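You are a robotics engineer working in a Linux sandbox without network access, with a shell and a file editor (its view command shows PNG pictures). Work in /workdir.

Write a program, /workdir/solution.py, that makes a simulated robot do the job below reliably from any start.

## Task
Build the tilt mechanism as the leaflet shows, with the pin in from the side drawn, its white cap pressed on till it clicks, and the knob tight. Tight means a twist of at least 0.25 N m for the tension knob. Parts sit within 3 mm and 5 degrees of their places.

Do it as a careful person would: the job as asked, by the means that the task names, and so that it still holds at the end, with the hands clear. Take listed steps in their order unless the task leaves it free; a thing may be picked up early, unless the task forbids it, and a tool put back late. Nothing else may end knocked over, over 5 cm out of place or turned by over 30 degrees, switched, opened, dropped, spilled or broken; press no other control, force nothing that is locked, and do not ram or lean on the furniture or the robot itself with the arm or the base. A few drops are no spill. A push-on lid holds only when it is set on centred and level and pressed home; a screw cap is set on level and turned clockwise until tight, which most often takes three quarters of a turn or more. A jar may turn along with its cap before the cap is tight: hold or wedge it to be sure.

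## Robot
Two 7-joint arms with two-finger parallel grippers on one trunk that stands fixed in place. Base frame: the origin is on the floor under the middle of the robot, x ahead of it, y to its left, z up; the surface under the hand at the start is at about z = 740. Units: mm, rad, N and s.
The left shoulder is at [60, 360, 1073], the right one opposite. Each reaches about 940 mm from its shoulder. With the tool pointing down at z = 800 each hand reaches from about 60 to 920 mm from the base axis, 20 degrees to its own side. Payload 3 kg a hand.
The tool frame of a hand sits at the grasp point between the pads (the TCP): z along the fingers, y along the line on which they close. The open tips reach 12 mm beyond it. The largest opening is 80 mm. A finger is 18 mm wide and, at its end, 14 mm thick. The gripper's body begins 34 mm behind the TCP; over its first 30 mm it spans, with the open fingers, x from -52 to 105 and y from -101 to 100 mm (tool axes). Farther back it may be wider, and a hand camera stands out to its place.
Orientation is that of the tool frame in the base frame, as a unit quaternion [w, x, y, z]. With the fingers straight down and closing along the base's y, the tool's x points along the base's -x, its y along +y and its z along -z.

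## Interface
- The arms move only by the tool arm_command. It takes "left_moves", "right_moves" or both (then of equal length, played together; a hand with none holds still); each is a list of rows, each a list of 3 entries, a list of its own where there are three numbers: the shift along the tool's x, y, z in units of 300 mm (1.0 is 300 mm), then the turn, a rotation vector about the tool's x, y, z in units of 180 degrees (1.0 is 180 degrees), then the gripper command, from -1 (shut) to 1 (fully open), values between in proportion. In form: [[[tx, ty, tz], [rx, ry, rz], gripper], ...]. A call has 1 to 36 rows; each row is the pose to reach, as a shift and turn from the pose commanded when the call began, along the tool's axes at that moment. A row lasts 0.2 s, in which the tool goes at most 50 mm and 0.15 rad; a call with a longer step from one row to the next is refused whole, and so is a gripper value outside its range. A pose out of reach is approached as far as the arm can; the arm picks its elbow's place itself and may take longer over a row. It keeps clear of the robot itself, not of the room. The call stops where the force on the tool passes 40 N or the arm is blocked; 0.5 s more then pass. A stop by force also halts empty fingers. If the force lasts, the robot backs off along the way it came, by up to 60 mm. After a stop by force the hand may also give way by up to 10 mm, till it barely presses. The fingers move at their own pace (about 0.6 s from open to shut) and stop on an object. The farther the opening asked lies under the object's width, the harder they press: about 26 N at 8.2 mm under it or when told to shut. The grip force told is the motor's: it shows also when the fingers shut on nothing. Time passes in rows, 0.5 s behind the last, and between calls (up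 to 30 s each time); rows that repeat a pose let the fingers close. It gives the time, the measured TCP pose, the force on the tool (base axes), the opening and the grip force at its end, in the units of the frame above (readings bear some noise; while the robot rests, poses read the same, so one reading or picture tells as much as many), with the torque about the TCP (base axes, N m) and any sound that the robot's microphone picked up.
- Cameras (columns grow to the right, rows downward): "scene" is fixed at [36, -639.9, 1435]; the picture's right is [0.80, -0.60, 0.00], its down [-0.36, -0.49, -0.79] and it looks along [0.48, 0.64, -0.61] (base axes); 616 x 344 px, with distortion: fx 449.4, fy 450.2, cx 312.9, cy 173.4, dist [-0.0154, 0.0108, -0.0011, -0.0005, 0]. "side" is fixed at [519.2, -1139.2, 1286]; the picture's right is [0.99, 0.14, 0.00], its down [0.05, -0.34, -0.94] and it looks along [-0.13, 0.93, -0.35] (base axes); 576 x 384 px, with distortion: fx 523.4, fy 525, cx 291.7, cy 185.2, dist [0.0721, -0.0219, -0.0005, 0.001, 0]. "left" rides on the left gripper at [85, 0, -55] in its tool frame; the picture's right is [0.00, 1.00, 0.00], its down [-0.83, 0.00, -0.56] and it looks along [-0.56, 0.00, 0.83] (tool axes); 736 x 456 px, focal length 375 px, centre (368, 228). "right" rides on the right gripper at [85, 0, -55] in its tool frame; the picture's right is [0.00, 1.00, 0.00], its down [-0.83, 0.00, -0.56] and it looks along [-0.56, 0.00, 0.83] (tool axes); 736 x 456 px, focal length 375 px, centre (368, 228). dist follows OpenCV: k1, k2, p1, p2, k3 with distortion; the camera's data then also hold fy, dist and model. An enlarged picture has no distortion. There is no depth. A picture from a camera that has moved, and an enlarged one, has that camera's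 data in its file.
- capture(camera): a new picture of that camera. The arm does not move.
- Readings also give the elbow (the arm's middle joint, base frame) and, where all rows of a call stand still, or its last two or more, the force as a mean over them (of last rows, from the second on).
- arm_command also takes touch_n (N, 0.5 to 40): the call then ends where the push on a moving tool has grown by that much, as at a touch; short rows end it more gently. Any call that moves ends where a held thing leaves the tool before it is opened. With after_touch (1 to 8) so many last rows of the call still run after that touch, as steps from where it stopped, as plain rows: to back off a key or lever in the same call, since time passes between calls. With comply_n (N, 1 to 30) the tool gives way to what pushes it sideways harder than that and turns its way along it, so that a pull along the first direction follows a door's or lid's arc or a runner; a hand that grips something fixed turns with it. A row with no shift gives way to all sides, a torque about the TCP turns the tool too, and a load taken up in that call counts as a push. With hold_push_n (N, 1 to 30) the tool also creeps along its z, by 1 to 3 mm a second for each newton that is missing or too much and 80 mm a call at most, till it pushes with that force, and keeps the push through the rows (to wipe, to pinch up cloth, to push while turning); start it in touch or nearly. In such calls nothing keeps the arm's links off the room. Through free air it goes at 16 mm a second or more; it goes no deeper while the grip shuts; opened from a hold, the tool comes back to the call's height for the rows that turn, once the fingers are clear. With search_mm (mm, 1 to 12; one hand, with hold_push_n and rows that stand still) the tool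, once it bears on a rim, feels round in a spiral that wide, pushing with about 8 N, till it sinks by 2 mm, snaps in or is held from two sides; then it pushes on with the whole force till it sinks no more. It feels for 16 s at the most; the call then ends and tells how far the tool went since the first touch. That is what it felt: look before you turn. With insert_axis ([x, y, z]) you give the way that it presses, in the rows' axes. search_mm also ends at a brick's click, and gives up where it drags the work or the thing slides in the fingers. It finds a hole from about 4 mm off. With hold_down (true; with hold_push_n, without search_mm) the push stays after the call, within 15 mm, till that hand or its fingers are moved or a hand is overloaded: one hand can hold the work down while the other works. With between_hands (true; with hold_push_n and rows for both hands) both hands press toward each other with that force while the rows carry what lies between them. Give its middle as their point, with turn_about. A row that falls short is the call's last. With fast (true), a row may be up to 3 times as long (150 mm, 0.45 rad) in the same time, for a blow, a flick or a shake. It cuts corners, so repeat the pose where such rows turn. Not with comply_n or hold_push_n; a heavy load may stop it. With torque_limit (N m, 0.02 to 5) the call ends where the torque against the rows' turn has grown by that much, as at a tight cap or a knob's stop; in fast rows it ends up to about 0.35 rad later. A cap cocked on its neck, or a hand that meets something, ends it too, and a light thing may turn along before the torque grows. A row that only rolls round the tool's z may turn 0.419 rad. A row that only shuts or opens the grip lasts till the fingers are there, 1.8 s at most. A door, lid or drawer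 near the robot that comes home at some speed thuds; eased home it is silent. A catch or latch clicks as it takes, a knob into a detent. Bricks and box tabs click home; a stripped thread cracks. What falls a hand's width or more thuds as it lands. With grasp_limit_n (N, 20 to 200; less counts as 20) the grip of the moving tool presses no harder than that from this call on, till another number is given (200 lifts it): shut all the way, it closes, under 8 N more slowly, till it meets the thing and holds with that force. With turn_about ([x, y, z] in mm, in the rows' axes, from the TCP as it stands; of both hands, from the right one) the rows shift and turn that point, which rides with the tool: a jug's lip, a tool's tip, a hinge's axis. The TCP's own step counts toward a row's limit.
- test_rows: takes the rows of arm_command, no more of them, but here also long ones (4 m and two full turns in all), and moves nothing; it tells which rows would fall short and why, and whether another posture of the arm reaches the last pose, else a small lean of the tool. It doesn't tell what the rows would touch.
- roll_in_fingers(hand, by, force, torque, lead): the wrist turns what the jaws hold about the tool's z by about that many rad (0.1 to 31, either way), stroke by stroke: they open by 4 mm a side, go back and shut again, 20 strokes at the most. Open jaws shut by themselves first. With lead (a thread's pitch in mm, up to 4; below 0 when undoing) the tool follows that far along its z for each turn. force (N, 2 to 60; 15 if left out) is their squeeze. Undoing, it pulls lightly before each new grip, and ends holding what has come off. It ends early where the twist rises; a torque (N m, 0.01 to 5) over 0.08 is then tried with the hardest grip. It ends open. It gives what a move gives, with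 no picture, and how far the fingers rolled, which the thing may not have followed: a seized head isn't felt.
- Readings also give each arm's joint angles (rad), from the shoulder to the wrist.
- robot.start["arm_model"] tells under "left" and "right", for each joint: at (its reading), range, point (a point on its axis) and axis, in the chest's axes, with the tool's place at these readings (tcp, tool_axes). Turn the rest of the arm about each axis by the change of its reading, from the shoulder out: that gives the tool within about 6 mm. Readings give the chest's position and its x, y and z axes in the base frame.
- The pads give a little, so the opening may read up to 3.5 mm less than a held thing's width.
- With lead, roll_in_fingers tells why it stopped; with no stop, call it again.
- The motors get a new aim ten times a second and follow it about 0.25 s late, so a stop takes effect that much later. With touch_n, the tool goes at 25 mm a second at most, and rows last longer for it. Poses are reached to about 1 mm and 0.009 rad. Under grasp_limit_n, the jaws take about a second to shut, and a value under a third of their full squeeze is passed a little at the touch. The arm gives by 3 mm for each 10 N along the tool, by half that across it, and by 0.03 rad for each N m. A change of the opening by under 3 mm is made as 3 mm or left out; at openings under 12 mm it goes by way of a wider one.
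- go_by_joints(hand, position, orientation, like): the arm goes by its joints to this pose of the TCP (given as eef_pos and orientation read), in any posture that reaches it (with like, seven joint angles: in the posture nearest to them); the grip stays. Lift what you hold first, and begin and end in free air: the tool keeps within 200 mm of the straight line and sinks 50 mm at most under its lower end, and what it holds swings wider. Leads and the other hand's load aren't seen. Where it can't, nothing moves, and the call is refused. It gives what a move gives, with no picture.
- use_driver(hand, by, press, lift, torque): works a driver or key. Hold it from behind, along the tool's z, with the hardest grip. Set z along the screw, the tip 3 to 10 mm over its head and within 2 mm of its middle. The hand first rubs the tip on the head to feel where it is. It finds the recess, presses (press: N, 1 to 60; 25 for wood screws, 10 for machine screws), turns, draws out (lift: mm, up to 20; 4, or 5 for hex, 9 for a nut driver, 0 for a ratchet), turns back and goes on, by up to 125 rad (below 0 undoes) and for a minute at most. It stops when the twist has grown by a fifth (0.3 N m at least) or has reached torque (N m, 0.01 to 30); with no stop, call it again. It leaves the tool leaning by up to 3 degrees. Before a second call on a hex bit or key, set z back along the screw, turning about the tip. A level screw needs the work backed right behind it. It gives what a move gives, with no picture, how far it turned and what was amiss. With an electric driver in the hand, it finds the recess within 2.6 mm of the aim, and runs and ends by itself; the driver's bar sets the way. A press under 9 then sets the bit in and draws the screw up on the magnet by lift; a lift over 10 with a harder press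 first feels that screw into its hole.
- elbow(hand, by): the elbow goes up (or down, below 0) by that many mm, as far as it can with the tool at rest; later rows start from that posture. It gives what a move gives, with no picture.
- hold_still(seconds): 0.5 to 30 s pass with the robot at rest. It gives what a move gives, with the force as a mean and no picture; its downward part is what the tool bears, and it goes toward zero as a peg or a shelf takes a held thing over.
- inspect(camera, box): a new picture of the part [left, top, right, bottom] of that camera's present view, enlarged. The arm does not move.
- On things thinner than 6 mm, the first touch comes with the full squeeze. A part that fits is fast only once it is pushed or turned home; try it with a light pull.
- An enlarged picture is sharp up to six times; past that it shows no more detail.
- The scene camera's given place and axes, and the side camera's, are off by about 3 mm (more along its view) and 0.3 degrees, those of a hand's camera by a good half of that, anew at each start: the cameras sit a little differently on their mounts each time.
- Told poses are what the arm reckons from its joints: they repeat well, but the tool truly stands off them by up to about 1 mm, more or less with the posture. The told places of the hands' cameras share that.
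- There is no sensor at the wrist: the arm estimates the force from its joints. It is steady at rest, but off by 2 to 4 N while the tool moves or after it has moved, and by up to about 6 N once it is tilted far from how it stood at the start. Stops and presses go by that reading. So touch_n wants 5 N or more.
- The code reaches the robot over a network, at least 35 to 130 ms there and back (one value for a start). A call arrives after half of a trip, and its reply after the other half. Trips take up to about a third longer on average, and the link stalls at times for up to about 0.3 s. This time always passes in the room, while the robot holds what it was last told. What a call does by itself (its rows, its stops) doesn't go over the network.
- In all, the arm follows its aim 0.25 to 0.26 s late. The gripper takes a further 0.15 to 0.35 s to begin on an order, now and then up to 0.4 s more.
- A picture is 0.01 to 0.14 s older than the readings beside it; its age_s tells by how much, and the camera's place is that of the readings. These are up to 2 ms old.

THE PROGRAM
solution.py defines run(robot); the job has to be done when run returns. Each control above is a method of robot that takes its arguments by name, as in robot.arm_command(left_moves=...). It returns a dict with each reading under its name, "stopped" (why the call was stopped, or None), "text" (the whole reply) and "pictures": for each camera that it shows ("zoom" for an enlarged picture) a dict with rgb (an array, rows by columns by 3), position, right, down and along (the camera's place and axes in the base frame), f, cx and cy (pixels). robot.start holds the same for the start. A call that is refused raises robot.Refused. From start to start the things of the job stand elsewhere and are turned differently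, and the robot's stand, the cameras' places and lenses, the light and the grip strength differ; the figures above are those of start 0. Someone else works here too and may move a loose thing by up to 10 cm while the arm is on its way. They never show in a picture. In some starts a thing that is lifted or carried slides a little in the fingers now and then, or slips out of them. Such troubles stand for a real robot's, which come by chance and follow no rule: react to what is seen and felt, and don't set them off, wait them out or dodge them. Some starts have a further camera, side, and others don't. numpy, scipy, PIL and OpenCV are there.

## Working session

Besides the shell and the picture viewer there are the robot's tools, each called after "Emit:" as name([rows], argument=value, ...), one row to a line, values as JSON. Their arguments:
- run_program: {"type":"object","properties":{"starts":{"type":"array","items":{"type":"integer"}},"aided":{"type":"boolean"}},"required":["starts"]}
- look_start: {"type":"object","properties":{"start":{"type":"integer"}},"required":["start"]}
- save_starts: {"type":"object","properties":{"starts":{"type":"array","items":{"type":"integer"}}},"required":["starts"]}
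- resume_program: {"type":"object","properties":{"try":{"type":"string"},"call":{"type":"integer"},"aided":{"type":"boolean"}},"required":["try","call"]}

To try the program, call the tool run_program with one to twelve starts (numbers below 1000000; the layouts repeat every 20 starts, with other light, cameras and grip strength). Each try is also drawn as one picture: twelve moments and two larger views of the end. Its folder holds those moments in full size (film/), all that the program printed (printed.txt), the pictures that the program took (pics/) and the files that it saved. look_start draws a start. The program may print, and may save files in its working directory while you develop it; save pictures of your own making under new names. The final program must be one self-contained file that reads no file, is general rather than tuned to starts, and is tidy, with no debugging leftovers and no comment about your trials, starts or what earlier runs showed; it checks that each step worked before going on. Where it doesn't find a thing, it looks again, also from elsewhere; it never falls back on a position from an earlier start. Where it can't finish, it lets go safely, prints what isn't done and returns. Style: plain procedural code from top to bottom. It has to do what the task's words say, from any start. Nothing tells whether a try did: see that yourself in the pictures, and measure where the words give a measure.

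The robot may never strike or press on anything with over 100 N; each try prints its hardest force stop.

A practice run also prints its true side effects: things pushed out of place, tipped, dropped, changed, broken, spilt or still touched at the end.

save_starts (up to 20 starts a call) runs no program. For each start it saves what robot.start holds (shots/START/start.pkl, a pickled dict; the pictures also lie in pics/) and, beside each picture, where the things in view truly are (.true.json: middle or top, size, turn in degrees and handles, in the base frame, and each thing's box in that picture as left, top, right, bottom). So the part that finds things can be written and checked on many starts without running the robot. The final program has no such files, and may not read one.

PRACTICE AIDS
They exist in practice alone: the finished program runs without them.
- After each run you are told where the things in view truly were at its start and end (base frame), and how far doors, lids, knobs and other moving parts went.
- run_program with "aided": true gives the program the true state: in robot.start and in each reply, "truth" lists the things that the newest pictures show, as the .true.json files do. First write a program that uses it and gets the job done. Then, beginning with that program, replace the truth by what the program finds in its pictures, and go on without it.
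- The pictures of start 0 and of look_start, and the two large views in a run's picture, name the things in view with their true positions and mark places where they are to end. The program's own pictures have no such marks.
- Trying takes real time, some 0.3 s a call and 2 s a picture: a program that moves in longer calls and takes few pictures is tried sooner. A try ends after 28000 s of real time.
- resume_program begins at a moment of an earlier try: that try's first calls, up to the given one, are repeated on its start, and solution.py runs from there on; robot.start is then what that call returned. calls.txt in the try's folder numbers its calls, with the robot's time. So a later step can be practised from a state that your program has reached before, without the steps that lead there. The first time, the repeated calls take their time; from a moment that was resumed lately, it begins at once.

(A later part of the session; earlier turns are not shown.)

```bash
cd /workdir && cat p3_arm.py p4_find.py | head -c 29000
```

```text
# ---------------------------------------------------------------- moving and looking

SHOULDER = {"left": np.array([60.0, 360, 1073]), "right": np.array([60.0, -360, 1073])}
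SIDE = {"left": 1, "right": -1}
OTHER = {"left": "right", "right": "left"}
state = SimpleNamespace()


class Setback(Exception):
    """A step did not work and may be tried again."""


def call(control, **arguments):
    try:
        reply = getattr(state.robot, control)(**arguments)
    except state.robot.Refused as why:
        raise Setback(f"{control} was refused: {why}")
    state.reading = {**state.reading, **reply}
    state.clicked |= bool(re.search("heard.*(snap|click)", reply["text"]))
    return reply


def tool(hand):
    w, x, y, z = state.reading[hand + "_orientation"]
    return pose(state.reading[hand + "_eef_pos"], Rotation.from_quat([x, y, z, w]).as_rotvec())


def opening(hand):
    return state.reading[hand + "_opening"]


def wrist_turn(hand, T):
    """The yaw at the middle of the wrist's range for a tool pose, and the pose's yaw from there."""
    x, y, _ = T[:3, 3] - 207 * T[:3, 2] - SHOULDER[hand]
    middle = np.arctan2(y, x) - SIDE[hand] * PI / 4
    return middle, wrap(np.arctan2(-T[0, 1], T[1, 1]) - middle)


def wrist(hand, T):
    """The middle of the wrist at a tool pose, and the height of its underside."""
    out = unit(apply(inv(T), SHOULDER[hand]) * (1, 1, 0))
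    middle, axle = apply(T, 88 * out - (0, 0, 207)), T[:3, :3] @ np.cross(out, (0, 0, 1))
    return middle, middle[2] - 55 - 100 * abs(axle[2])


def posture(hand, goal):
    """The joint angles for a tool pose with the elbow upright, or None where the arm has none."""
    arm = {key: np.array(value, float) for key, value in state.reading["arm_model"][hand].items()}
    middle, turn = wrist_turn(hand, goal)
    q = np.array([-SIDE[hand] * middle - PI / 4, 0.3, 0, 2.0, 0, 0.8, SIDE[hand] * turn - PI / 4])
    for _ in range(12):
        T, axes, points = pose(state.reading["chest position"]), [], []
        for point, axis, angle in zip(arm["point"], arm["axis"], q - arm["at"]):
            axes.append(T[:3, :3] @ axis)
            points.append(apply(T, point))
            T = T @ pose(point, axis * angle) @ pose(-point)
        at, R = apply(T, arm["tcp"]), T[:3, :3] @ arm["tool_axes"].T
        miss = np.r_[goal[:3, 3] - at, 200 * np.cross(R.T, goal[:3, :3].T).sum(0)]
        if length(miss) < 1:
            spare = np.minimum(q - arm["range"][:, 0], arm["range"][:, 1] - q)
            return q if (spare > (0.12, 0.12, 0.12, 0.03, 0.12, 0.12, 0.12)).all() else None
        slope = np.c_[np.cross(axes, at - np.array(points)), 400 * np.array(axes)] * (np.arange(7) != 2)[:, None]
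        q += np.clip(np.linalg.solve(slope @ slope.T + np.eye(7), slope @ miss), -0.5, 0.5)
    return None


def way(hand, start, goal, step=40.0):
    """Poses from start to goal, on a straight line and round the way that the wrist can turn."""
    a, b = (sum(wrist_turn(hand, T)) for T in (start, goal))
    lean = flat(0, 0, 0, -a) @ start
    bend = six(inv(lean) @ flat(0, 0, 0, -b) @ goal)[3:]
    shift = goal[:3, 3] - start[:3, 3]
    count = int(max(length(shift) / step, np.hypot(b - a, length(bend)) / min(0.13, step / 150))) + 1
    poses = []
    for t in np.arange(1, count + 1) / count:
        T = flat(0, 0, 0, a + t * (b - a)) @ lean @ pose(turn=t * bend)
        T[:3, 3] = start[:3, 3] + t * shift
        poses.append(T)
    return poses


def commanded(hand):
    """The pose that rows count from: the last aim, blended with the reading unless the arm fell short."""
    off = 0.4 * six(inv(state.aim[hand]) @ tool(hand))
    return state.aim[hand] @ pose(off[:3], off[3:]) if apart(state.aim[hand], tool(hand)) < 2.5 else tool(hand)


def row(hand, step):
    """The row for a step, which is a pose in the tool's frame."""
    return [list(six(step)[:3] / 300), list(six(step)[3:] / PI), state.jaws[hand] / 40 - 1]


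def follow(ways, **options):
    """Take one hand or both through their lists of poses. Tells why the move was cut short, or None."""
    count = max(map(len, ways.values()))
    for first in range(0, count, 14):
        rows = {}
        for hand, poses in ways.items():
            start, poses = commanded(hand), (poses + poses[-1:] * count)[first:min(first + 14, count)]
            if (length(six(inv(start) @ poses[0]).reshape(2, 3)) > (49, 0.148)).any():
                return "out of reach"
            rows[hand + "_moves"], state.aim[hand] = [row(hand, inv(start) @ T) for T in poses], poses[-1]
        stopped = call("arm_command", **rows, **options)["stopped"]
        for hand in ways:
            check_hold(hand)
        if stopped:
            return stopped
    return None


def move(goals, step=40.0, **options):
    """Move one hand or both straight to their goals. Tells why the move was cut short, or None."""
    return follow({hand: way(hand, commanded(hand), goal, step) for hand, goal in goals.items()}, **options)


def go(hand, goal, within=3.0, step=40.0, **options):
    """Move through free air, and correct until the tool is within so many mm of the goal."""
    for _ in range(4):
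        stopped = move({hand: goal}, step, **options)
        if stopped:
            raise Setback(f"the {hand} hand was stopped: {stopped}")
        if apart(tool(hand), goal) < within:
            return
    if apart(tool(hand), goal) > within + 3:
        raise Setback(f"the {hand} hand falls short")


def creep(hand, goal, within=3.0):
    """Go slowly, stopping at a touch."""
    go(hand, goal, within, 20, touch_n=12)


def set_jaws(hand, width, force=200):
    state.jaws[hand] = float(np.clip(width, 0, 80))
    call("arm_command", grasp_limit_n=force, **{hand + "_moves": [row(hand, np.eye(4))] * 2})


def check_hold(hand):
    """Notice that a part has left the fingers."""
    held, told = state.held.get(hand), "left the tool" in str(state.reading["stopped"])
    if held and (told or opening(hand) < max(held.width - 8, held.width / 2)):
        state.slipped[held.name] = hand, tool(hand) @ state.held.pop(hand).pose
        raise Setback(f"the {held.name} has slipped out of the fingers")


def fingers(width):
    """Both fingers, in the tool's frame."""
    return [dict(body, at=T @ body["at"], back=body["back"] @ inv(T))
            for T in (flat(0, width / 2, 0), flat(0, -width / 2, 0, PI)) for body in FINGER]


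def in_hand(hand):
    """The shape and pose of a hand's fingers, and of what they hold."""
    held = [state.held[hand]] if hand in state.held else []
    return [(fingers(opening(hand)), tool(hand))] + [(SHAPES[part.name], tool(hand) @ part.pose) for part in held]


def calibrate(hand):
    """Find where a hand's camera truly sits, from where it shows the hand's own fingers."""
    view = make_view(call("capture", camera=hand)["pictures"][hand])
    T, share, _ = fit([view], fingers(opening(hand)), tool(hand), [2.5, 1.5, 2.5, 0.002, 0.001, 0.002], reach=6)
    if share > state.cameras[hand].share:
        state.cameras[hand] = SimpleNamespace(
            share=share, mount=inv(tool(hand)) @ view["T"], shift=-six(inv(tool(hand)) @ T)[:3], f=view["f"],
            centre=view["centre"], size=view["size"])


def camera_view(hand):
    """The geometry of the view that a hand's camera has now."""
    return dict(vars(state.cameras[hand]), back=inv(tool(hand) @ state.cameras[hand].mount))


def look(hand, points=None):
    """A view from a hand's camera: the whole of it, or enlarged to the part that shows the points."""
    camera = state.cameras[hand]
    if points is None:
        picture = call("capture", camera=hand)["pictures"][hand]
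    else:
        uv = np.clip(project(camera_view(hand), points), 0, camera.size)
        size = camera.size * np.clip((np.ptp(uv, axis=0) / camera.size).max(), 1 / 6, 1)
        low = np.clip((uv.min(0) + uv.max(0) - size) / 2, 0, camera.size - size)
        picture = call("inspect", camera=hand, box=[int(v) for v in np.r_[low, low + size]])["pictures"]["zoom"]
    view = make_view(picture, tool(hand)[:3, :3] @ camera.shift)
    view["hand"] = in_hand(hand)
    return view


# ---------------------------------------------------------------- finding things on the table

CELL, CORNER, CELLS = 3.0, np.array([150.0, -650.0]), (334, 467)     # a grid over the table, x by y
VIEWPOINTS = [(620, 190, 0.4), (450, 190, 0.4), (690, 230, 0.2), (540, 320, 0.4), (380, 290, 0.4), (680, 130, 0.4),
              (530, 130, 0.2)]                                       # x, y to the hand's own side, tilt
LABEL = {colour: number for number, colour in enumerate(COLOURS)}


def sure(name):
    """The share of edges that makes a match; more for the plain cap, once its cradle may be empty."""
    return 0.72 if name == "cap" and name in state.cradles else 0.55


def rays_through(view, pixels):
    return np.insert((pixels - view["centre"]) / view["f"], 2, 1, axis=-1) @ view["T"][:3, :3].T


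def colour_map(view, grey):
    """The label of the nearest colour for each pixel, given the table's grey.
    It is -1 where the hand hides the table, or where that is seen at too flat an angle."""
    r, g, b = np.moveaxis(np.log((view["soft"] + 4) / (grey + 4)), 2, 0)
    tone = np.stack([r - g, b - g, (r + g + b) / 3], 2)
    labels = np.argmin([length((tone - colour) / (1, 1, 5)) for colour in COLOURS.values()], 0).astype(np.float32)
    rays = rays_through(view, np.indices(view["size"]).T)
    labels[silhouette(view, view["hand"], 10) | (rays[..., 2] > -0.33 * length(rays))] = -1
    return labels


def footprint(view, colour, heights):
    """Over the grid: 1 where the view shows the colour at all of these heights, -1 where not, 0 where it can't tell."""
    lens, layers = np.r_[np.c_[np.eye(2) * view["f"], view["centre"]], [[0, 0, 1]]], []
    for z in heights:
        cell_to_point = [[0, CELL, CORNER[0]], [CELL, 0, CORNER[1]], [0, 0, TABLE + z], [0, 0, 1]]
        seen = cv2.warpPerspective(view["labels"], lens @ view["back"][:3] @ cell_to_point, CELLS[::-1], borderValue=-1,
                                   flags=cv2.INTER_NEAREST | cv2.WARP_INVERSE_MAP)
        layers.append(np.where(seen == LABEL[colour], 1, np.where(seen < 0, 0, -1)))
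    return np.min(layers, 0).astype(np.float32)


def stencil(outline, yaw, half):
    """An outline, turned by yaw and filled in, on a square of the grid with so many cells to each side."""
    line = (np.array(outline) @ flat(0, 0, 0, yaw)[:2, :2].T / CELL + half)[:, ::-1]
    return cv2.fillPoly(np.zeros((2 * half + 1,) * 2, np.float32), [np.round(line * 16).astype(np.int32)], 1, shift=4)


def note_leaflet(view):
    """Place the leaflet, ahead of the robot: it leans back from the line that has the most white behind it
    and the least before and beside it."""
    state.white += footprint(view, "white", [0]) > 0
    sheet, round_it, yaws = rectangle(0, 60, -212, 212), rectangle(-45, 60, -250, 250), np.arange(-0.5, 0.5, 0.03)
    kernels = [2 * stencil(sheet, yaw, 90) - stencil(round_it, yaw, 90) for yaw in yaws]
    scores = np.array([cv2.filter2D(np.minimum(state.white, 2), -1, kernel) for kernel in kernels])
    scores[..., np.abs(CORNER[1] + CELL * np.arange(CELLS[1])) > 260] = 0
    k, *cell = np.unravel_index(scores.argmax(), scores.shape)
    face = [(0.68 * z, y, z) for z in range(0, 270, 12) for y in range(-228, 229, 12)]
    state.leaflet = apply(flat(*(CORNER + CELL * np.array(cell)), TABLE, yaws[k]), face)


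def blank_leaflet(view):
    """Take the leaflet with its drawings out of a view's labels."""
    points = state.leaflet[apply(view["back"], state.leaflet)[:, 2] > 60]
    if len(points):
        cv2.fillConvexPoly(view["labels"], cv2.convexHull(project(view, points).astype(np.int32)), -1)


def sightings(view, name):
    """Rough poses, each after its score, at which the view shows the colour and the outline of a thing."""
    sign = LOOKS[name]
    cells = cv2.GaussianBlur(footprint(view, sign.colour, sign.heights), (0, 0), 0.7)
    half = int(length(sign.outline).max() / CELL) + 5
    marked = np.argwhere(cells > 0.5)
    if len(marked) < 10:
        return []
    low, high = np.maximum(marked.min(0) - half, 0), marked.max(0) + half
    yaws, scores, found = np.linspace(0, PI, sign.yaws, endpoint=False), [], []
    for yaw in yaws:
        body = stencil(sign.outline, yaw, half)
        core, rim = cv2.erode(body, None), cv2.dilate(body, None, iterations=2) - body
        scores.append(cv2.filter2D(cells[low[0]:high[0], low[1]:high[1]], -1, core / core.sum() - rim / rim.sum(),
                                   borderType=cv2.BORDER_CONSTANT))
    best = np.max(scores, 0)
    while len(found) < 3 and best.max() > sign.least:
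        i, j = np.unravel_index(best.argmax(), best.shape)
        T = flat(*(CORNER + CELL * (low + (i, j))), 0, yaws[np.argmax([score[i, j] for score in scores])])
        found.append((best[i, j], at_height(T, ground(T[None, :3, 3], but=name)[0]) @ inv(sign.middle)))
        cv2.circle(best, (int(j), int(i)), half, 0, -1)
    return found


def ground(points, but=None):
    """The heights under points of the table, or of the mat, the plate or a cradle's board, but for one of these."""
    slabs = [("mat", MAT_SHAPE, at_height(T, TABLE)) for T in state.places["mat"]]
    slabs += [("plate", SHAPES["plate"], T) for T in state.places["plate"]]
    slabs += [(name, CRADLES[name], T) for name, T in state.cradles.items()]
    heights = np.full(len(points), TABLE)
    for name, (body, *_), T in slabs:
        over = inside([body], apply(inv(T), points) * (1, 1, 0) + (0, 0, body["heights"][1] - 1)) & (name != but)
        heights[over] = np.maximum(heights[over], T[2, 3] + body["heights"][1])
    return heights


def depth(points):
    """How far the deepest of the points lies under the ground."""
    return (ground(points) - points[:, 2]).max()


def resting(name, T):
    """The pose of a part, moved down or up till the part stands on the ground."""
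    return shifted(T, (0, 0, depth(cloud(SHAPES[name], T))))


def left_lying(name, T):
    """The pose in which a part comes to stand when it is let go nearly upright; a pin sinks onto its tip."""
    return resting(name, level(T) @ pose(turn=(0, PIN_SLOPE * (name == "pin"), 0)))


def laid_pin(view, T):
    """The pose of a pin with head and tip on the ground that a view shows where it would show a pin at pose T."""
    eye, ends = view["T"][:3, 3], apply(T, [(0, 0, 0), (70, 0, 0)])
    head, tip = eye + (ends - eye) * ((ground(ends) + (9, 4) - eye[2]) / (ends[:, 2] - eye[2]))[:, None]
    x, y, z = tip - head
    return flat(*head, np.arctan2(y, x)) @ pose(turn=(0, -z / 70, 0))


def settled(name, T):
    """A measured pose, made level where it nearly is; a pin or cap gets its z as near to up as it can be."""
    if name in CRADLES:
        T = level(T) @ pose(turn=(0, np.arctan2(-T[2, 0], length(T[:2, 0])), 0))
    return level(T) if T[2, 2] > np.cos(0.04) else T


def middle_of(name, T):
    return apply(T, MIDDLES[name])[:2]


def known_at(at, within):
    """The known places of parts that have their middle near a point."""
    return [T for name in SHAPES for T in state.places[name] if length(middle_of(name, T) - at) < within]


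def covered(name, at):
    """Whether a point lies within the outline of a known part or cradle of another kind."""
    known = [(kind, T) for kind in SHAPES if kind not in CRADLES for T in state.places[kind]]
    return any(cv2.pointPolygonTest(LOOKS[kind].outline.astype(np.float32),
                                    tuple(apply(inv(level(T) @ LOOKS[kind].middle), (*at, 0))[:2]), False) > 0
               for kind, T in (*known, *state.cradles.items()) if kind != name)


def plate():
    return state.places["plate"][0]


def scenery():
    """The name and pose of each part that is known to be on the table or on the plate."""
    built = [(name, T @ seat) for T in state.places["plate"] for name, seat in state.built]
    return [(name, T) for name in SHAPES for T in state.places[name]] + built


def things(but=None):
    """The shape and pose of each known part and cradle, but for the part at one place and the cradle under it."""
    cradles = [(CRADLES[name], T) for name, T in state.cradles.items() if but is None or apart(T, but) > 8]
    return cradles + [(SHAPES[name], T) for name, T in scenery() if T is not but]


def holder(name):
    """The hand that holds such a part, or None."""
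    return next((hand for hand, held in state.held.items() if held.name == name), None)


def loose(name):
    """How many parts of a kind should be lying about."""
    return 1 + (name == "stop") - bool(holder(name)) - [kind for kind, _ in state.built].count(name)


def missing():
    return [name for name in SHAPES if len(state.places[name]) < loose(name)]


def shape_of(hand, name):
    """The shape of a part; a rubber stop goes oval in the grip."""
    if name != "stop" or holder(name) != hand:
        return SHAPES[name]
    turn = pose(turn=six(state.held[hand].pose)[3:])
    oval = inv(turn) @ np.diag([1.005, (opening(hand) + 1) / PARTS[name].width, 1, 1]) @ turn
    return [dict(body, at=oval, back=inv(oval)) for body in SHAPES[name]]


def refit_pin(view, T, share, guess, others):
    """Bright steel shows faintly, so let the ground fix the height of a pin that lies on it.
    Any two lines look like its shaft, so its head has to match as well."""
    shape = SHAPES["pin"]
    sunk = depth(cloud(shape, T))
    if sunk > -8:
        laid = [fit([view], shape, laid_pin(view, rough), [3, 3, 0.1, 0, 0.002, 0.05], others) for rough in (T, guess)]
        T, share = max([(T, share - (sunk > 3))] + [(at, part + 0.1) for at, part, _ in laid], key=lambda m: m[1])
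    _, head_share, count = fit([view], shape[:1], T, np.zeros(6), others, 1)
    return T, min(share, head_share + 0.15) if count > 60 else share


def see(hand, name, guess, shift=1.5, tilt=0.004, spin=0.02, starts=(np.eye(4),), reach=4.0):
    """The pose of a part in a close view, and how well it matches. Each start is a pose from the guess."""
    shape, slack = shape_of(hand, name), [shift, shift, min(shift, 1.5), tilt, tilt, spin]
    if tilt > 0.04 or guess[2, 2] < np.cos(0.04):
        slack = [shift] * 3 + [max(tilt, 0.05)] * 3
    if name in CRADLES:
        slack[3] = 0
    elif name in ("stop", "cup", "cover"):
        slack[5] = 0
    elif name in ("spring", "knob") and len(starts) > 1:
        slack[5] = yaw_of(LOOKS[name].alike[1]) / 2
    points = np.concatenate([cloud(shape, guess @ start)[::3] for start in starts])
    view = look(hand, np.concatenate([points + side * (reach + 2) for side in np.r_[np.eye(3), -np.eye(3)]]))
    view["hand"] = view["hand"][:1 if holder(name) == hand else 2]
    others = [(thing, T) for thing, T in things() + in_hand(OTHER[hand])
              if thing is not SHAPES[name] and length((T - guess)[:3, 3]) < 150]
    matches = [fit([view], shape, guess @ start, slack, others, reach) for start in starts]
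    T, share, _ = max(matches, key=lambda match: match[1] ** 3 * match[2])
    return refit_pin(view, T, share, guess @ starts[0], others) if name == "pin" and not holder(name) else (T, share)


def in_sight(view, point):
    """The pixel (row, column) at which a view shows a point, or None."""
    pixel = np.round(project(view, point)).astype(int)
    return tuple(pixel[::-1]) if ((pixel >= 0) & (pixel < view["size"])).all() else None


def is_match(view, name, T, share):
    """Whether a fit shows the part, and not merely an empty cradle or the edges of something else."""
    pixel = in_sight(view, apply(T, HUBS[name]))
    return share > sure(name) and (name not in CRADLES or pixel and view["labels"][pixel] not in (-1, LABEL["wood"]))


def patches(view, name):
    """Points on the table behind the largest patches of a part's colour that nothing known accounts for."""
    if name in CRADLES:
        pale = view["soft"].min(2)
        mask = (pale > 1.12 * cv2.medianBlur(pale.astype(np.uint8), 41)) & (view["labels"] != LABEL["green"])
        known = [(SHAPES[kind][kind == "plate":], T) for kind, T in scenery()]
    else:
        mask = view["labels"] == LABEL[LOOKS[name].colour]
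        known = [(SHAPES[kind], T) for kind, T in scenery() if LOOKS[kind].colour == LOOKS[name].colour]
    mask = np.uint8(mask & (view["labels"] >= 0) & ~silhouette(view, known, 4))
    mask = cv2.morphologyEx(cv2.morphologyEx(mask, cv2.MORPH_OPEN, None), cv2.MORPH_CLOSE, None, iterations=2)
    _, _, stats, pixels = cv2.connectedComponentsWithStats(mask)
    rays = rays_through(view, pixels)
    depths = (TABLE - view["T"][2, 3]) / rays[:, 2]
    areas = stats[:, cv2.CC_STAT_AREA] * (depths / view["f"]) ** 2 / np.sort(np.ptp(BOUNDS[name], axis=1))[1:].prod()
    points = view["T"][:3, 3] + depths[:, None] * rays
    on_table = (np.abs(points[:, :2] - state.places["mat"][0][:2, 3] - (20, 0)) < (270, 610)).all(1)
    likely = on_table & (depths > 0) & (areas > 0.12) & (areas < 3)
    return points[likely][np.argsort(-areas[likely])][:4]


def tumbles(name, point, ray):
    """Poses in which a part may lie, on the ground or on other things, along a ray that rises from a point."""
    near = [(shape, inv(T)) for shape, T in things() if length(T[:3, 3] - point) < 150]
    for pitch, yaw in product(PITCHES[name], np.arange(24) * PI / 12):
        spin = flat(0, 0, 0, 4.6 * yaw * (name in ("spring", "knob")))
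        T = flat(*point, yaw) @ pose(turn=(0, pitch, 0)) @ spin @ pose(-MIDDLES[name])
        outline = cloud(SHAPES[name], T)[::4]
        ups = np.arange(TABLE - outline[:, 2].min(), 130, 3)
        points = (outline + ups[:, None, None] * ray).reshape(-1, 3)
        free = (ground(points) - points[:, 2]).reshape(len(ups), -1).max(1) < 1
        for shape, back in near:
            free &= inside(shape, apply(back, points)).reshape(len(ups), -1).mean(1) <= 0.05
        lowest = ups[free & ~np.r_[False, free[:-1]]]
        yield from (shifted(T, up * ray) for up in {*lowest[:1], *lowest[-1:]})


def hanging(name, point, ray):
    """Poses in which a round part may hang askew on the bolt, if a ray that rises from a point passes there."""
    tops = [apply(T, (BOLT_X, 0, BOLT_TOP - 13)) for T in state.places["plate"] if name in ROUND]
    return [flat(*top, yaw) @ pose((13 * tilt, 0, 0), (0, tilt, 0)) @ pose(-MIDDLES[name])
            for top, yaw, tilt in product(tops, YAWS, (0.4, 0.8)) if length(point + (top - point)[2] * ray - top) < 40]


def covering(view, name, point, ray):
    """Poses along a ray that rises from a point, turned any way, whose silhouettes best cover the part's colour."""
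    weights = np.where(view["labels"] == LABEL[LOOKS[name].colour], 1.0, -1.0 * (view["labels"] >= 0))[::3, ::3]
    bodies = [cloud([body], pose(-MIDDLES[name])) for body in SHAPES[name]]
    random = np.random.default_rng(0)

    def scored(T):
        mask = np.zeros(weights.shape, np.uint8)
        for points in bodies:
            cv2.fillConvexPoly(mask, cv2.convexHull(np.int32(project(view, apply(T, points)) * 16 / 3)), 1, shift=4)
        return weights[mask > 0].sum(), T
    best = [scored(pose(point + random.uniform(15, 110) * ray, turn)) for turn in Rotation.random(3000, 0).as_rotvec()]
    for count, tries, spread in ((500, 8, 10), (150, 25, 6), (50, 60, 3), (24, 80, 1.5)):
        best = sorted(best, key=lambda entry: -entry[0])[:count]
        for k in list(range(count)) * tries:
            step = random.normal(size=7) * spread
            other = scored(shifted(best[k][1], step[:3] + 2 * step[3] * ray) @ pose(turn=step[4:] / 60))
            best[k] = max(best[k], other, key=lambda entry: entry[0])
    return [T @ pose(-MIDDLES[name]) for _, T in best]


def is_borne(name, T):
    """Whether a part at a pose lies on the ground or on something known."""
    points = cloud(SHAPES[name], T)[::3]
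    return -10 < depth(points) < 15 or any(inside(shape, apply(inv(at), points - (0, 0, by))).any()
                                           for shape, at in things() for by in range(0, 12, 3))


def mirrored(view, name, T):
    """Poses from T in which an end of a round part shows the same, though the part is tilted the other way."""
    ends = [(np.array([0, 0, z]), apply(inv(T), view["T"][:3, 3]) - (0, 0, z)) for z in BOUNDS[name][2]]
    return [pose(end, PI * unit(sight)) @ pose(-end) for end, sight in ends if name in ROUND]


def shows_whole(view, name, T):
    """Whether a view shows the whole of a part at a pose, and a good share of it in the part's colour."""
    mask = silhouette(view, [(SHAPES[name], T)], 1)
    return mask[1:-1, 1:-1].sum() == mask.sum() < 4 * np.sum(view["labels"][mask] == LABEL[LOOKS[name].colour])


def notice_fallen(hand, view, name):
    """Look for a missing part in any pose."""
    for point in patches(view, name):
        ray = (view["T"][:3, 3] - point) / (view["T"][2, 3] - point[2])
        rough = covering(view, name, point, ray) if name == "housing" else tumbles(name, point, ray)
        starts = [shifted(T, -point) for T in (*rough, *hanging(name, point, ray))]
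        T, share = see(hand, name, pose(point), 15, 0.2, starts=starts, reach=8)
        if name == "pin" and 0.35 < share < 0.8:
            slides = [pose((x, 0, 0)) @ turn for x in range(-27, 28, 9) for turn in LOOKS[name].alike]
            T, share = see(hand, name, T, 15, 0.2, starts=slides, reach=8)
        if share > sure(name) - 0.15 and is_borne(name, T):
            sunk = depth(cloud(SHAPES[name], T))
            T = shifted(T, sunk * ray * (sunk > -5))
            T, share = see(hand, name, T, 2, 0.1, starts=LOOKS[name].alike + mirrored(view, name, T))
            T, doubt = settled(name, T), 0.2 if name == "housing" else 0.05
            plausible = not known_at(middle_of(name, T), 8) and (name not in ROUND or shows_whole(view, name, T))
            if plausible and is_match(view, name, T, share - doubt):
                return state.places[name].append(T)


def notice(hand, early=False):
    """Enter in state.places what a whole view shows of loose parts where they were not known to be.
    Early views also place the leaflet; later ones also serve to look for parts that have fallen."""
    view = look(hand)
    view["labels"] = colour_map(view, state.grey.setdefault(hand, np.median(view["soft"].reshape(-1, 3), 0)))
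    if early:
        note_leaflet(view)
    blank_leaflet(view)
    for score, T in sightings(view, "mat"):
        if score > state.mat_score:
            state.mat_score, state.places["mat"] = score, [T]
    seen = [(score, name, guess) for name in SHAPES if loose(name) for score, guess in sightings(view, name)]
    confirmed = [T for _, name, guess in seen for T in known_at(middle_of(name, guess), 12)]
    for _, name, guess in sorted(seen, key=lambda s: -s[0] - length(LOOKS[s[1]].outline).max() / 20):
        if known_at(middle_of(name, guess), 12) or covered(name, middle_of(name, guess)):
            continue
        T, share = see(hand, name, guess, 3, spin=0.08, starts=LOOKS[name].alike + UPSIDE_DOWN.get(name, []), reach=6)
        if not is_match(view, name, T, share) or known_at(middle_of(name, T), 12):
            continue
        known, T = state.places[name], settled(name, T)
        stale = [k for k, old in enumerate(known) if not any(old is place for place in confirmed)]
        if len(known) < loose(name):
            known.append(T)
        elif stale:
            known[min(stale, key=lambda k: length(known[k][:2, 3] - T[:2, 3]))] = T
        else:
            continue
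        confirmed.append(T)
        if name in CRADLES and (name not in state.cradles or apart(T, state.cradles[name]) > 25):
            state.cradles[name] = at_height(T, TABLE - LOOKS[name].middle[2, 3])
    if not early and state.places["mat"]:
        for name in missing():
            notice_fallen(hand, view, name)


def survey(at_least=0):
    """Look over the table from one viewpoint after another till every loose part is found."""
    for number, (x, y, tilt) in enumerate(VIEWPOINTS):
        if not missing() and state.places["mat"] and number >= at_least:
            return
        for hand in SIDE:
            if SIDE[hand] * tool(hand)[1, 3] < 50 and state.places["mat"]:
                rest(hand)
        move({hand: at_height(tool(hand), max(tool(hand)[2, 3], 1060)) for hand in SIDE})
        move({hand: down((x, SIDE[hand] * y, 1060), 0, tilt) for hand in SIDE})
        for hand in SIDE:
            if state.cameras[hand].share < 0.65 and hand not in state.held:
                calibrate(hand)
            notice(hand, number < at_least)


def locate(name):
    """The known places of a kind of part, looked for afresh if there are none."""
    if not state.places[name]:
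        survey()
    if not state.places[name] or not state.places["mat"]:
        raise Setback(f"the {name} is nowhere to be seen")
    return state.places[name]


def check_plate(hand):
    """Measure where the plate is; where it has gone from its place, forget that
```

```bash
cd /workdir && cat p3_arm.py p4_find.py | tail -c +29001
```

```text
 and tell so."""
    T, share = see(hand, "plate", plate(), spin=0.012)
    if share < sure("plate"):
        T, share = see(hand, "plate", plate(), 5, spin=0.06, reach=12)
    if share < sure("plate"):
        state.places["plate"] = []
        raise Setback("the plate is not where it was")
    state.places["plate"] = [level(T)]


def check_grip(hand):
    """Measure how the held part sits in the fingers. Tells whether it could be made out."""
    held = state.held[hand]
    guess = tool(hand) @ held.pose
    T, share = see(hand, held.name, guess, tilt=0.03)
    if share < sure(held.name) + 0.1 or apart(T, guess) > 4:
        slides = [inv(held.pose) @ pose((x, 0, z), (0, pitch, 0)) @ held.pose
                  for x in (0, -6, 6) for z in (0, 7, 14) for pitch in (0, -0.15, 0.15, -0.3, 0.3)]
        T, share = see(hand, held.name, see(hand, held.name, guess, 4, 0.1, starts=slides, reach=7)[0], tilt=0.03)
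    seen = share > sure(held.name) - 0.05
    if seen:
        held.pose = inv(tool(hand)) @ T
    return seen
```

```bash
cd /workdir && head -c 25000 p5_job.py
```

```text
# ---------------------------------------------------------------- planning

OVER_ALL = TABLE + MAT + BOLT_TOP + 27      # at this height an empty hand is clear of every part
JAW_ROOM, TIGHT_ROOM = 14, 4                # the jaws open this much wider than a part; less where it is tight
DETOUR = 9                                  # the cost of setting a part down on its way


def obstacles(but=None):
    """Points on the leaflet, on the things, and under their tops, since a hand has to come down past those."""
    points = np.concatenate([cloud(shape, T) for shape, T in things(but)] + [np.zeros((0, 3))])
    under = [points[points[:, 2] > TABLE + 20 + by][::2] - (0, 0, by) for by in range(12, 72, 12)]
    return np.concatenate([state.leaflet, points, *under])


def clearance(T, boxes, points):
    """The distance, up to 20 mm, from boxes in the frame T to the nearest of the points; below 0 for one within."""
    p = apply(inv(T), points)
    p = p[((p > boxes[:, ::2].min(0) - 20) & (p < boxes[:, 1::2].max(0) + 20)).all(1), None]
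    beyond = np.maximum(boxes[:, ::2] - p, p - boxes[:, 1::2])
    return (length(np.maximum(beyond, 0)) + np.minimum(beyond.max(2), 0)).min(initial=20)


def corners(T, boxes):
    """The corners of boxes in the frame T."""
    return apply(T, boxes[:, list(product((0, 1), (2, 3), (4, 5)))].reshape(-1, 3))


def grasp_boxes(width, room=JAW_ROOM):
    return hand_boxes(width, width + room)


def off_ground(T, boxes):
    """The tool pose, raised as far as it takes to keep the boxes round the hand off the ground."""
    return shifted(T, (0, 0, max(0, depth(corners(T, boxes)) + 1.2)))


def rest_pose(hand):
    return down((540, state.places["mat"][0][1, 3] + SIDE[hand] * 380, 1050))


def is_over(hand, T):
    return apart(tool(hand), at_height(T, tool(hand)[2, 3])) < 30


def effort(hand, T, boxes, points):
    """The cost of a tool pose. It grows with a lack of room, a turned wrist, a far reach and failed tries there."""
    middle, underside = wrist(hand, T)
    stretch, sideways = length(middle - SHOULDER[hand]), abs(middle[1] - state.places["mat"][0][1, 3])
    if stretch > 705 or underside < TABLE + 50 or length((T - rest_pose(OTHER[hand]))[:2, 3]) < 230:
        return np.inf
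    raised = off_ground(T, boxes)
    gap = clearance(raised, boxes, points)
    room = 4 * max(0, 1 - gap / 16) ** 2 + 6 * (gap < 2) + 6 * max(0, 1.5 - gap) + (apart(raised, T) / 5) ** 4
    reach = 0.15 * wrist_turn(hand, T)[1] ** 2 + (stretch / 700) ** 8 + (max(0, sideways - 425) / 20) ** 2
    tries = sum(apart(T, old) < 20 for old in state.tried)
    return room + reach + 4 * tries + apart(tool(hand), T) / 1000 - 1.5 * is_over(hand, T)


def easiest(hand, poses, boxes, points, extra=0):
    """The cost and the number of the best of some tool poses. A wrist that is nearly straight is apt to flip over."""
    costs, best = np.add([effort(hand, T, boxes, points) for T in poses], extra), (np.inf, 0)
    for k in np.argsort(costs):
        if costs[k] >= best[0]:
            break
        q = posture(hand, poses[k])
        if q is not None and posture(hand, shifted(poses[k], (0, 0, 110))) is not None:
            best = min(best, (costs[k] + 2 * max(0, 1 - q[5] * np.cos(q[4]) / 0.3) * min(1, abs(q[4])), k))
    return best


def cheapest(plans):
    return min(plans, key=lambda plan: plan.cost, default=SimpleNamespace(cost=np.inf))


def best_turn(hand, name, place, grip, room, points):
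    """The cost of a grip on a part at a place, in the best of the turns that leave the part the same, and that grip."""
    part = PARTS[name]
    cost, k = easiest(hand, [place @ fold @ grip for fold in part.folds], grasp_boxes(part.width, room), points)
    return cost, part.folds[k] @ grip


def arrival(name, place, target, grips, hands):
    """The least cost of holding a part at the target, once it has left its place."""
    points = obstacles(but=place)
    return min(best_turn(hand, name, target, grip, JAW_ROOM, points)[0] for hand in hands for grip in grips)


def plan_grasp(name, place, target, grips, hands):
    """The best way to take an upright part from its place to the target (None: anywhere)."""
    points, plans = obstacles(but=place), []
    upright = place[2, 2] > (0.8 if name in ("plate", "housing", *CRADLES) else 0.97)
    for hand, (rank, grip) in product(hands, enumerate(grips)) if upright else ():
        cost, turned = best_turn(hand, name, place, grip, TIGHT_ROOM, points)
        if target is not None and cost < np.inf:
            cost += best_turn(hand, name, target, grip, JAW_ROOM, points)[0]
        plans.append(SimpleNamespace(cost=cost + 0.4 * rank, hand=hand, place=place, grip=turned, point=HUBS[name],
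                                     width=PARTS[name].width, ready=target is not None, last_tilt=None))
    return cheapest(plans)


def jaw_yaws(name, place, axis, on_ends):
    """The yaws at which the jaws can close on a part whose axis is given, each with a skew that may be added."""
    if abs(axis[2]) < 0.88:
        return product(np.arctan2(axis[1], axis[0]) + np.array([0, PI]) + PI / 2 * on_ends, (0, -0.35, 0.35))
    return product(yaw_of(place) + np.array([-PI / 2, PI / 2]) if name == "housing" else np.arange(24) * PI / 12, [0])


def righting_grasps(name, place, point, width, on_ends):
    """Tool poses that take a part at a point, each with the tilt of the hand that then turns the part toward upright,
    and the cost of that. Jaws on its ends can only carry it elsewhere."""
    axis = place[:3, 0 if name in CRADLES else 2]
    pitches = np.arange(-1, 3) * (PI if name in ("stop", "spring", *CRADLES) else 2 * PI)      # that count as upright
    if name == "cover" and axis[2] < -0.7:      # too far for one turn of the hand: it is laid on its side first
        pitches = np.r_[pitches + PI / 2 + COVER_SLOPE, pitches - PI / 2 - COVER_SLOPE]
    tilts, offsets = (-0.55, -0.4, -0.2, 0, 0.3, 0.6, 0.9), list(product((0, -5, 5), [0], (0, -7)))
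    for (yaw, skew), tilt, offset in product(jaw_yaws(name, place, axis, on_ends), tilts, offsets):
        pitch = np.arctan2(axis[:2] @ (np.cos(yaw), np.sin(yaw)), axis[2]) - PI / 2 * (name in CRADLES)
        wanted = tilt - pitch * (not on_ends) + pitches
        left_over = np.abs(wanted - np.clip(wanted, -0.55, 1.2))
        last = np.clip(wanted[left_over.argmin()], -0.55, 1.2)
        aimed = down(apply(place, point), yaw + skew, tilt)
        grasp = off_ground(aimed @ pose(offset), grasp_boxes(width))
        cost = 3 * left_over.min() + 3 * max(0, last - 1) + 0.3 * abs(last) + (apart(grasp, aimed) / 10) ** 4
        yield grasp, last, cost + length(offset) / 4 + 25 * abs(skew) + on_ends * (7 + 100 * axis[2] ** 2)


def plan_righting(name, place):
    """The best way to take a part, however it lies, and set it down more upright."""
    points, plans = obstacles(but=place), []
    for hand, (point, width, on_ends) in product(SIDE, HOLDS[name]):
        grasps, lasts, extra = zip(*righting_grasps(name, place, point, width, on_ends))
        cost, k = easiest(hand, grasps, grasp_boxes(width, TIGHT_ROOM), points, extra)
        plans.append(SimpleNamespace(cost=cost, hand=hand, place=place, grip=inv(place) @ grasps[k], point=point,
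                                     width=width, ready=False, last_tilt=lasts[k]))
    return cheapest(plans)


def plan_detour(name, place, target, grips, hands):
    """The best way to take a part that is to be set down once on its way to the target."""
    plan = plan_grasp(name, place, None, PARTS[name].grips, SIDE)
    if name != "plate":
        plan = cheapest([plan, plan_righting(name, place)])
    plan.cost += DETOUR + arrival(name, place, target, grips, hands)
    return plan


def plan_pick(name, target, grips, hands):
    """The best way to take a part to the target, straight or by a detour. One that lies in the way there goes first."""
    places = [T for T in locate(name) if length((T - target)[:2, 3]) < 45] or locate(name)
    plan = cheapest(plan_grasp(name, place, target, grips, hands) for place in places)
    if plan.cost > DETOUR:
        plan = cheapest([plan] + [plan_detour(name, place, target, grips, hands) for place in places])
    if plan.cost == np.inf:
        state.places[name] = []
        raise Setback(f"neither hand can take the {name}")
    return plan


def free_places(name, lean):
    """Poses on the bare table beside the mat where a part that leans so has room, the nearest to the mat first."""
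    mat, near = state.places["mat"][0], cKDTree(obstacles()[:, :2])
    spots = [(x, y) for x in range(-170, 71, 30) for y in range(-420, 421, 30)]
    for spot in sorted(spots, key=lambda spot: length(np.add(spot, (60, 0)))):
        for yaw in YAWS:
            T = resting(name, flat(*(mat[:2, 3] + spot), 0, yaw) @ lean @ pose(-MIDDLES[name]))
            outline = cloud(SHAPES[name], T)[::3]
            off_mat = (np.abs(apply(inv(mat), outline)[:, :2]) > (138, 118)).any(1).all()
            if off_mat and near.query(outline[:, :2])[0].min() > 25:
                yield T


def work_place():
    """Where the plate is to stand: on the mat, bolt end away, with room round it and in both arms' reach."""
    mat, near = state.places["mat"][0], cKDTree(obstacles(but=next(iter(state.places["plate"]), None))[:, :2])
    outline = trace(SHAPES["plate"][0]["section"], 0, 6)[:, :2]
    sides = np.array([(x, y) for x in (-30, 0, 30) for y in (-90, -60, 60, 90)])

    def cost(at):
        gaps = np.array([near.query(at + points)[0].min() for points in (outline, sides)])
        far = [length(at + (BOLT_X, 0) - shoulder[:2]) - 740 for shoulder in SHOULDER.values()]
        return length(at - mat[:2, 3]) + 3 * max(0, *far) + np.maximum(0, 25 - gaps) ** 2 @ (1, 0.3)
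    spots = [mat[:2, 3] + (x, y) for x in range(-66, 31, 6) for y in range(-60, 61, 6)]
    return flat(*min(spots, key=cost), TABLE + MAT)


# ---------------------------------------------------------------- carrying

def rise(hand, z):
    if tool(hand)[2, 3] < z - 3:
        go(hand, at_height(tool(hand), z), 6)


def straighten(hand):
    """Bring an arm whose elbow or wrist has drifted round back into its usual posture, high above the work."""
    q = state.reading[hand + "_joint angles"]
    if abs(q[2]) < 0.6 and abs(q[4]) < 2:
        return
    high = at_height(tool(hand), max(950, tool(hand)[2, 3]))
    move({hand: high})
    goal = next(T for T in (high, down(high[:3, 3]), rest_pose(hand)) if posture(hand, T) is not None)
    with suppress(Setback):
        call("go_by_joints", hand=hand, position=list(goal[:3, 3]), like=list(posture(hand, goal)),
             orientation=list(np.roll(Rotation.from_matrix(goal[:3, :3]).as_quat(), 1)))
    check_hold(hand)


def clear_height(hand, T, points):
    """The least height at which the hand passes a pose: over everything if it is empty, else low over what is there."""
    bodies, z = [(np.eye(4), hand_boxes(0, 80))], OVER_ALL
    if hand in state.held:
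        held = state.held[hand]
        bodies.append((held.pose, BOUNDS[held.name].reshape(1, 6)))
        z = T[2, 3] + TABLE + 22 - min(corners(T @ at, boxes)[:, 2].min() for at, boxes in bodies)
    while z < 1060 and min(clearance(at_height(T, z) @ at, boxes, points) for at, boxes in bodies) < 12:
        z += 6
    return z + state.headroom


def travel(hand, goal):
    """Go across to the goal, or to the least clear height above it, rising where something is in the way."""
    straighten(hand)
    points, poses = obstacles(), [tool(hand)] + way(hand, tool(hand), goal, 22 if hand in state.held else 36)
    z = np.array([clear_height(hand, T, points) for T in poses])
    end = at_height(goal, max(z[-1], goal[2, 3]))
    z[0], z[-1] = max(z[0], tool(hand)[2, 3]), end[2, 3]
    z = np.max([z, np.r_[z[1:], 0], np.r_[0, z[:-1]]], 0)
    z = np.minimum(np.maximum.accumulate(z), np.maximum.accumulate(z[::-1])[::-1])
    z = [np.max(z - 24 * np.abs(np.arange(len(z)) - k)) for k in range(len(z))]
    rise(hand, z[0])
    stopped = follow({hand: [at_height(T, height) for T, height in zip(poses[1:], z[1:])]})
    if stopped:
        state.headroom = min(state.headroom + 30, 60)
        raise Setback(f"the {hand} hand was stopped on its way: {stopped}")
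    straighten(hand)
    if apart(tool(hand), end) > 6:
        go(hand, end, 6, 20)


def rest(hand):
    if apart(tool(hand), rest_pose(hand)) > 10:
        travel(hand, rest_pose(hand))


def approach(hand, goal):
    """Travel to the goal with the other hand out of the way; where this one blocks the other, it gives way first."""
    try:
        rest(OTHER[hand])
    except Setback:
        rest(hand)
        rest(OTHER[hand])
    travel(hand, goal)


def forget(name, place):
    state.places[name] = [old for old in state.places[name] if old is not place]


def hover_over(name, target, grips, hands):
    """Bring a hand over a part, and see that it is there. Tells the plan for taking it."""
    for looks_taken in range(7):
        plan = plan_pick(name, target, grips, hands)
        hand, grasp = plan.hand, plan.place @ plan.grip
        if looks_taken and is_over(hand, grasp):
            return plan
        state.jaws[hand] = 80.0
        state.tried.append(grasp)
        approach(hand, grasp)
        state.tried.pop()
        if in_sight(camera_view(hand), apply(plan.place, MIDDLES[name]) - (0, 0, 15)):
            T, share = see(hand, name, plan.place, 2.5, spin=0.04, starts=LOOKS[name].alike, reach=5)
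            forget(name, plan.place)
            if share > sure(name):
                state.places[name].append(settled(name, T))
        notice(hand)
    raise Setback(f"the {name} does not stay in its place")


def pick_up(name, target, grips, hands):
    """Take a part, if possible in a grip in which it can reach the target. Tells the hand."""
    plan = hover_over(name, target, grips, hands)
    hand, width, grasp = plan.hand, plan.width, off_ground(plan.place @ plan.grip, grasp_boxes(plan.width))
    room = JAW_ROOM if clearance(grasp, grasp_boxes(width), obstacles(but=plan.place)) > 2 else TIGHT_ROOM
    state.tried.append(plan.place @ plan.grip)
    set_jaws(hand, width + room)
    creep(hand, shifted(grasp, 28 * ((0, 0, 1) - grasp[2, 1] * grasp[:3, 1])))
    T, share = see(hand, name, plan.place)
    if share < sure(name) - 0.05 or apart(T, plan.place) > 10:
        forget(name, plan.place)
        raise Setback(f"the {name} is not under the hand")
    T = settled(name, T)
    moved = shifted(plan.place @ plan.grip, apply(T, plan.point) - apply(plan.place, plan.point))
    grasp = off_ground(moved if abs(T[2, 2]) < 0.97 else T @ plan.grip, grasp_boxes(width))
    if name in CRADLES:
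        set_jaws(hand, width + TIGHT_ROOM)      # the fingers pass over the lugs of a cradle, not beside them
    move({hand: grasp}, 10, touch_n=8)
    if apart(tool(hand), grasp) > 5.5:
        raise Setback(f"the fingers met something beside the {name}")
    set_jaws(hand, width + TIGHT_ROOM)
    set_jaws(hand, 0, 20)
    if not -5 < opening(hand) - width < min(9, width / 2):
        set_jaws(hand, width + room)
        raise Setback(f"the fingers missed the {name}")
    if PARTS[name].force > 20:
        set_jaws(hand, 0, PARTS[name].force)
    state.tried.pop()
    taken = inv(tool(hand)) @ T
    lean = np.eye(4) if plan.last_tilt is None else pose(turn=six(down((0, 0, 0), 0, plan.last_tilt) @ taken)[3:])
    state.held[hand] = SimpleNamespace(name=name, width=width, pose=taken, taken=taken, source=T, lean=lean,
                                       ready=plan.ready)
    forget(name, plan.place)
    if apart(T, target) > 90:
        rise(hand, tool(hand)[2, 3] + 20)
    return hand


def let_go(hand):
    """Open the jaws and go straight up. Tells where the part was left."""
    held = state.held.pop(hand)
    T = tool(hand) @ held.pose
    set_jaws(hand, opening(hand) + JAW_ROOM - 2)
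    go(hand, shifted(tool(hand), (0, 0, 55)), 6, 20)
    return T


def tool_over(hand, place):
    """The tool pose that brings the held part to a place, or as near to it as the ground lets the hand come."""
    return off_ground(place @ inv(state.held[hand].pose), grasp_boxes(state.held[hand].width))


def back_off(hand, why):
    """Lift a part that won't go down, look at what is there, and give up this try."""
    go(hand, shifted(tool(hand), (0, 0, 60)), 6, 20)
    notice(hand)
    raise Setback(why)


def set_down(hand, place):
    """Carry the held part to a place, lower it till it or the hand is down, and let it go."""
    held = state.held[hand]
    approach(hand, tool_over(hand, place))
    seen = check_grip(hand)
    goal = tool_over(hand, shifted(place, (0, 0, -1.5)))
    if seen:
        creep(hand, at_height(goal, max(tool(hand)[2, 3], goal[2, 3] + 10)), 6)
    move({hand: goal}, 2.5, touch_n=8)
    if seen and tool(hand)[2, 3] > goal[2, 3] + 7:
        back_off(hand, f"something is in the way of the {held.name}")
    state.places[held.name].append(left_lying(held.name, let_go(hand)))


def put_aside(hand, cost_from=lambda place: 0):
    """Set the held part down on the best of the nearest free places, or else where it came from."""
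    held, points, options = state.held[hand], obstacles(), []
    for place in free_places(held.name, held.lean):
        cost = easiest(hand, [tool_over(hand, place)], grasp_boxes(held.width), points)[0]
        later = cost_from(left_lying(held.name, place)) if cost < 5 and apart(place, held.source) > 30 else np.inf
        if later < DETOUR - 1:
            options.append((cost + later, place))
        if len(options) == 12:
            break
    set_down(hand, min(options, key=lambda option: option[0], default=(0, held.source))[1])


def fetch(name, target, grips=None, hands=SIDE):
    """Get a part in hand for the target, if need be by way of a place from which it can be taken so."""
    grips = grips or PARTS[name].grips
    for _ in range(5):
        hand = holder(name) or pick_up(name, target, grips, hands)
        if state.held[hand].ready:
            return hand
        least = arrival(name, None, target, grips, hands)
        put_aside(hand, lambda place: plan_grasp(name, place, target, grips, hands).cost - least)
    raise Setback(f"the {name} can't be taken so that it reaches its place")


# ---------------------------------------------------------------- the steps of the leaflet

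NUDGES = [(0, 0), (0, 0), (1, 0), (-1, 0), (0, 1), (0, -1)]      # mm off the aim, try after try


def place_plate():
    """Stand the plate so that the left hand reaches the pin's side and the right hand the cap's."""
    if not holder("plate") and apart(locate("plate")[0], work_place()) < 12:
        return
    place = work_place()
    hand = fetch("plate", place)
    set_down(hand, place)
    check_plate(hand)
    if apart(plate(), place) > 20:
        raise Setback("the plate does not stand where it should")


def short_of(name, seat, by):
    """The pose of a part that has this far to go to its seat."""
    return plate() @ seat @ pose((-by, 0, 0) if name in CRADLES else (0, 0, by))


def still_to_go(name, seat, T):
    """How far a part at pose T has to go to its seat, and how far it is off the line that leads there."""
    x, y, z = (inv(plate() @ seat) @ T)[:3, 3]
    return (-x, np.hypot(y, z)) if name in CRADLES else (z, np.hypot(x, y))


def held_short(hand, seat):
    """How far the held part has to go to its seat."""
    return still_to_go(state.held[hand].name, seat, tool(hand) @ state.held[hand].pose)[0]


def tool_short_of(hand, seat, by):
    return short_of(state.held[hand].name, seat, by) @ inv(state.held[hand].pose)


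def has_shifted(held):
    """Whether a part sits in the fingers far otherwise than it was taken, a turn about its own upright aside."""
    taken = held.taken @ flat(0, 0, 0, yaw_of(inv(held.taken) @ held.pose))
    return (np.abs(six(held.pose @ inv(taken))) > (7, 7, 7, 0.2, 0.2, 0.2)).any()


def go_round(hand, goal, seat):
    """Come up beside a peg, so that nothing is carried over the gap between the cheeks, where the fingers can't go."""
    end, side = np.sign(seat[0, 3]), np.sign(apply(inv(plate()), tool(hand)[:3, 3])[1])
    beside = shifted(goal, plate()[:3, :2] @ (15 * end, 85 * side) + (0, 0, 10))
    if easiest(hand, [beside], grasp_boxes(0, 0), state.leaflet)[0] < DETOUR:
        approach(hand, beside)


def line_up(hand, seat):
    """Bring the held part in line with its seat, a little before it meets anything. Tells the seat as aimed at."""
    held = state.held[hand]
    folds, back = PARTS[held.name].folds, PARTS[held.name].entry + 12
    to_go, aside = still_to_go(held.name, seat, tool(hand) @ held.pose)
    if aside < 6 and -3 < to_go < back - 3:
        way_out = (short_of(held.name, seat, back) - short_of(held.name, seat, to_go))[:3, 3]
        go(hand, shifted(tool(hand), way_out), 6, 10)
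    poses = [tool_short_of(hand, seat @ fold, 0) for fold in folds]
    cost, k = easiest(hand, poses, grasp_boxes(held.width), obstacles())
    seat, held.ready = seat @ folds[k], cost < np.inf
    if not held.ready:
        raise Setback(f"the {hand} hand can't bring the {held.name} to its place")
    if held.name == "stop" and aside > 100:
        go_round(hand, tool_short_of(hand, seat, back), seat)
    if apart(tool(hand), tool_short_of(hand, seat, back)) > 25:
        approach(hand, tool_short_of(hand, seat, back))
    for _ in range(3):
        check_plate(hand)
        held.ready = check_grip(hand) and not has_shifted(held)
        if not held.ready:
            raise Setback(f"the {held.name} has shifted in the fingers")
        if apart(tool(hand), tool_short_of(hand, seat, back)) < 10:
            break
        creep(hand, at_height(tool_short_of(hand, seat, back), tool(hand)[2, 3]), 6)
        creep(hand, tool_short_of(hand, seat, back))
    return seat


def lower_onto(hand, seat):
    """Lower the held part over its peg or the bolt, down to its seat."""
    name = state.held[hand].name
    part = PARTS[name]
    for nudge in NUDGES:
        aim = pose((*nudge, 0)) @ line_up(hand, seat)
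        creep(hand, tool_short_of(hand, aim, part.entry + 3), 0.8)
        for push in (8, 16):
            move({hand: tool_short_of(hand, aim, part.drop - 1.5)}, 10, touch_n=push)
            if held_short(hand, aim) < part.drop + 2:
                return
            if held_short(hand, aim) > part.entry - 4:
                break
    state.held[hand].ready = False
    back_off(hand, f"the {name} does not go on")


def see_seated(hand, name, seat):
    """The pose of a part that should be in its seat or on the way in, and how well it matches."""
    try:
        check_plate(hand)
    except Setback:
        approach(hand, locate("plate")[0] @ down(seat[:3, 3] + (0, 0, 70)))
        check_plate(hand)
    T, share = see(hand, name, plate() @ seat, tilt=0.03)
    if share > sure(name):
        return T, share
    on_the_way = [inv(plate() @ seat) @ short_of(name, seat, by) for by in np.arange(0, PARTS[name].entry + 6, 6)]
    return max((T, share), see(hand, name, plate() @ seat, 3, 0.1, starts=on_the_way, reach=6), key=lambda m: m[1])


def check_seated(hand, name, seat, last):
    """Look whether a part that left the fingers at pose last is in its seat; if it isn't, it counts as loose again."""
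    seat = seat @ flat(0, 0, 0, yaw_of(inv(plate() @ seat) @ last) * (len(PARTS[name].folds) > 1))
    state.built.append((name, seat))
    try:
        T, share = see_seated(hand, name, seat)
    finally:
        state.built.pop()
    off = six(inv(plate() @ seat) @ T)
    if share < sure(name) - 0.1 or length(off[:3]) > 3 or length(off[3:5]) > 0.08:
        if share > sure(name):
            state.places[name].append(settled(name, T))
        raise Setback(f"the {name} is not in its seat")
    state.built.append((name, seat))


def is_built(name, seat):
    """Whether a part is in its seat already; one that slipped out of the fingers there may have gone into it."""
    locate("plate")
    hand, last = state.slipped.pop(name, (None, None))
    if hand and np.less(still_to_go(name, seat, last), (PARTS[name].entry + 120, 15)).all():
        check_seated(hand, name, seat, last)
    return any(kind == name and length((T - seat)[:2, 3]) < 10 for kind, T in state.built)


def stack(name, seat):
    """Fetch a part that goes on from above, and seat it."""
    if not is_built(name, seat):
        hand = fetch(name, short_of(name, seat, PARTS[name].drop))
        lower_onto(hand, seat)
        check_seated(hand, name, seat, let_go(hand))


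def slide_in(hand, seat, stages, enough):
    """Push the held pin or cap toward its seat in stages, looking after each whether the plate gave way instead,
    till it has no more than enough to go; then open the jaws. Tells where it was left."""
    held = state.held[hand]
    for sideways, up in NUDGES:
        aim = line_up(hand, seat) @ pose((0, sideways, up))
        outside = tool(hand)
        creep(hand, tool_short_of(hand, a
```

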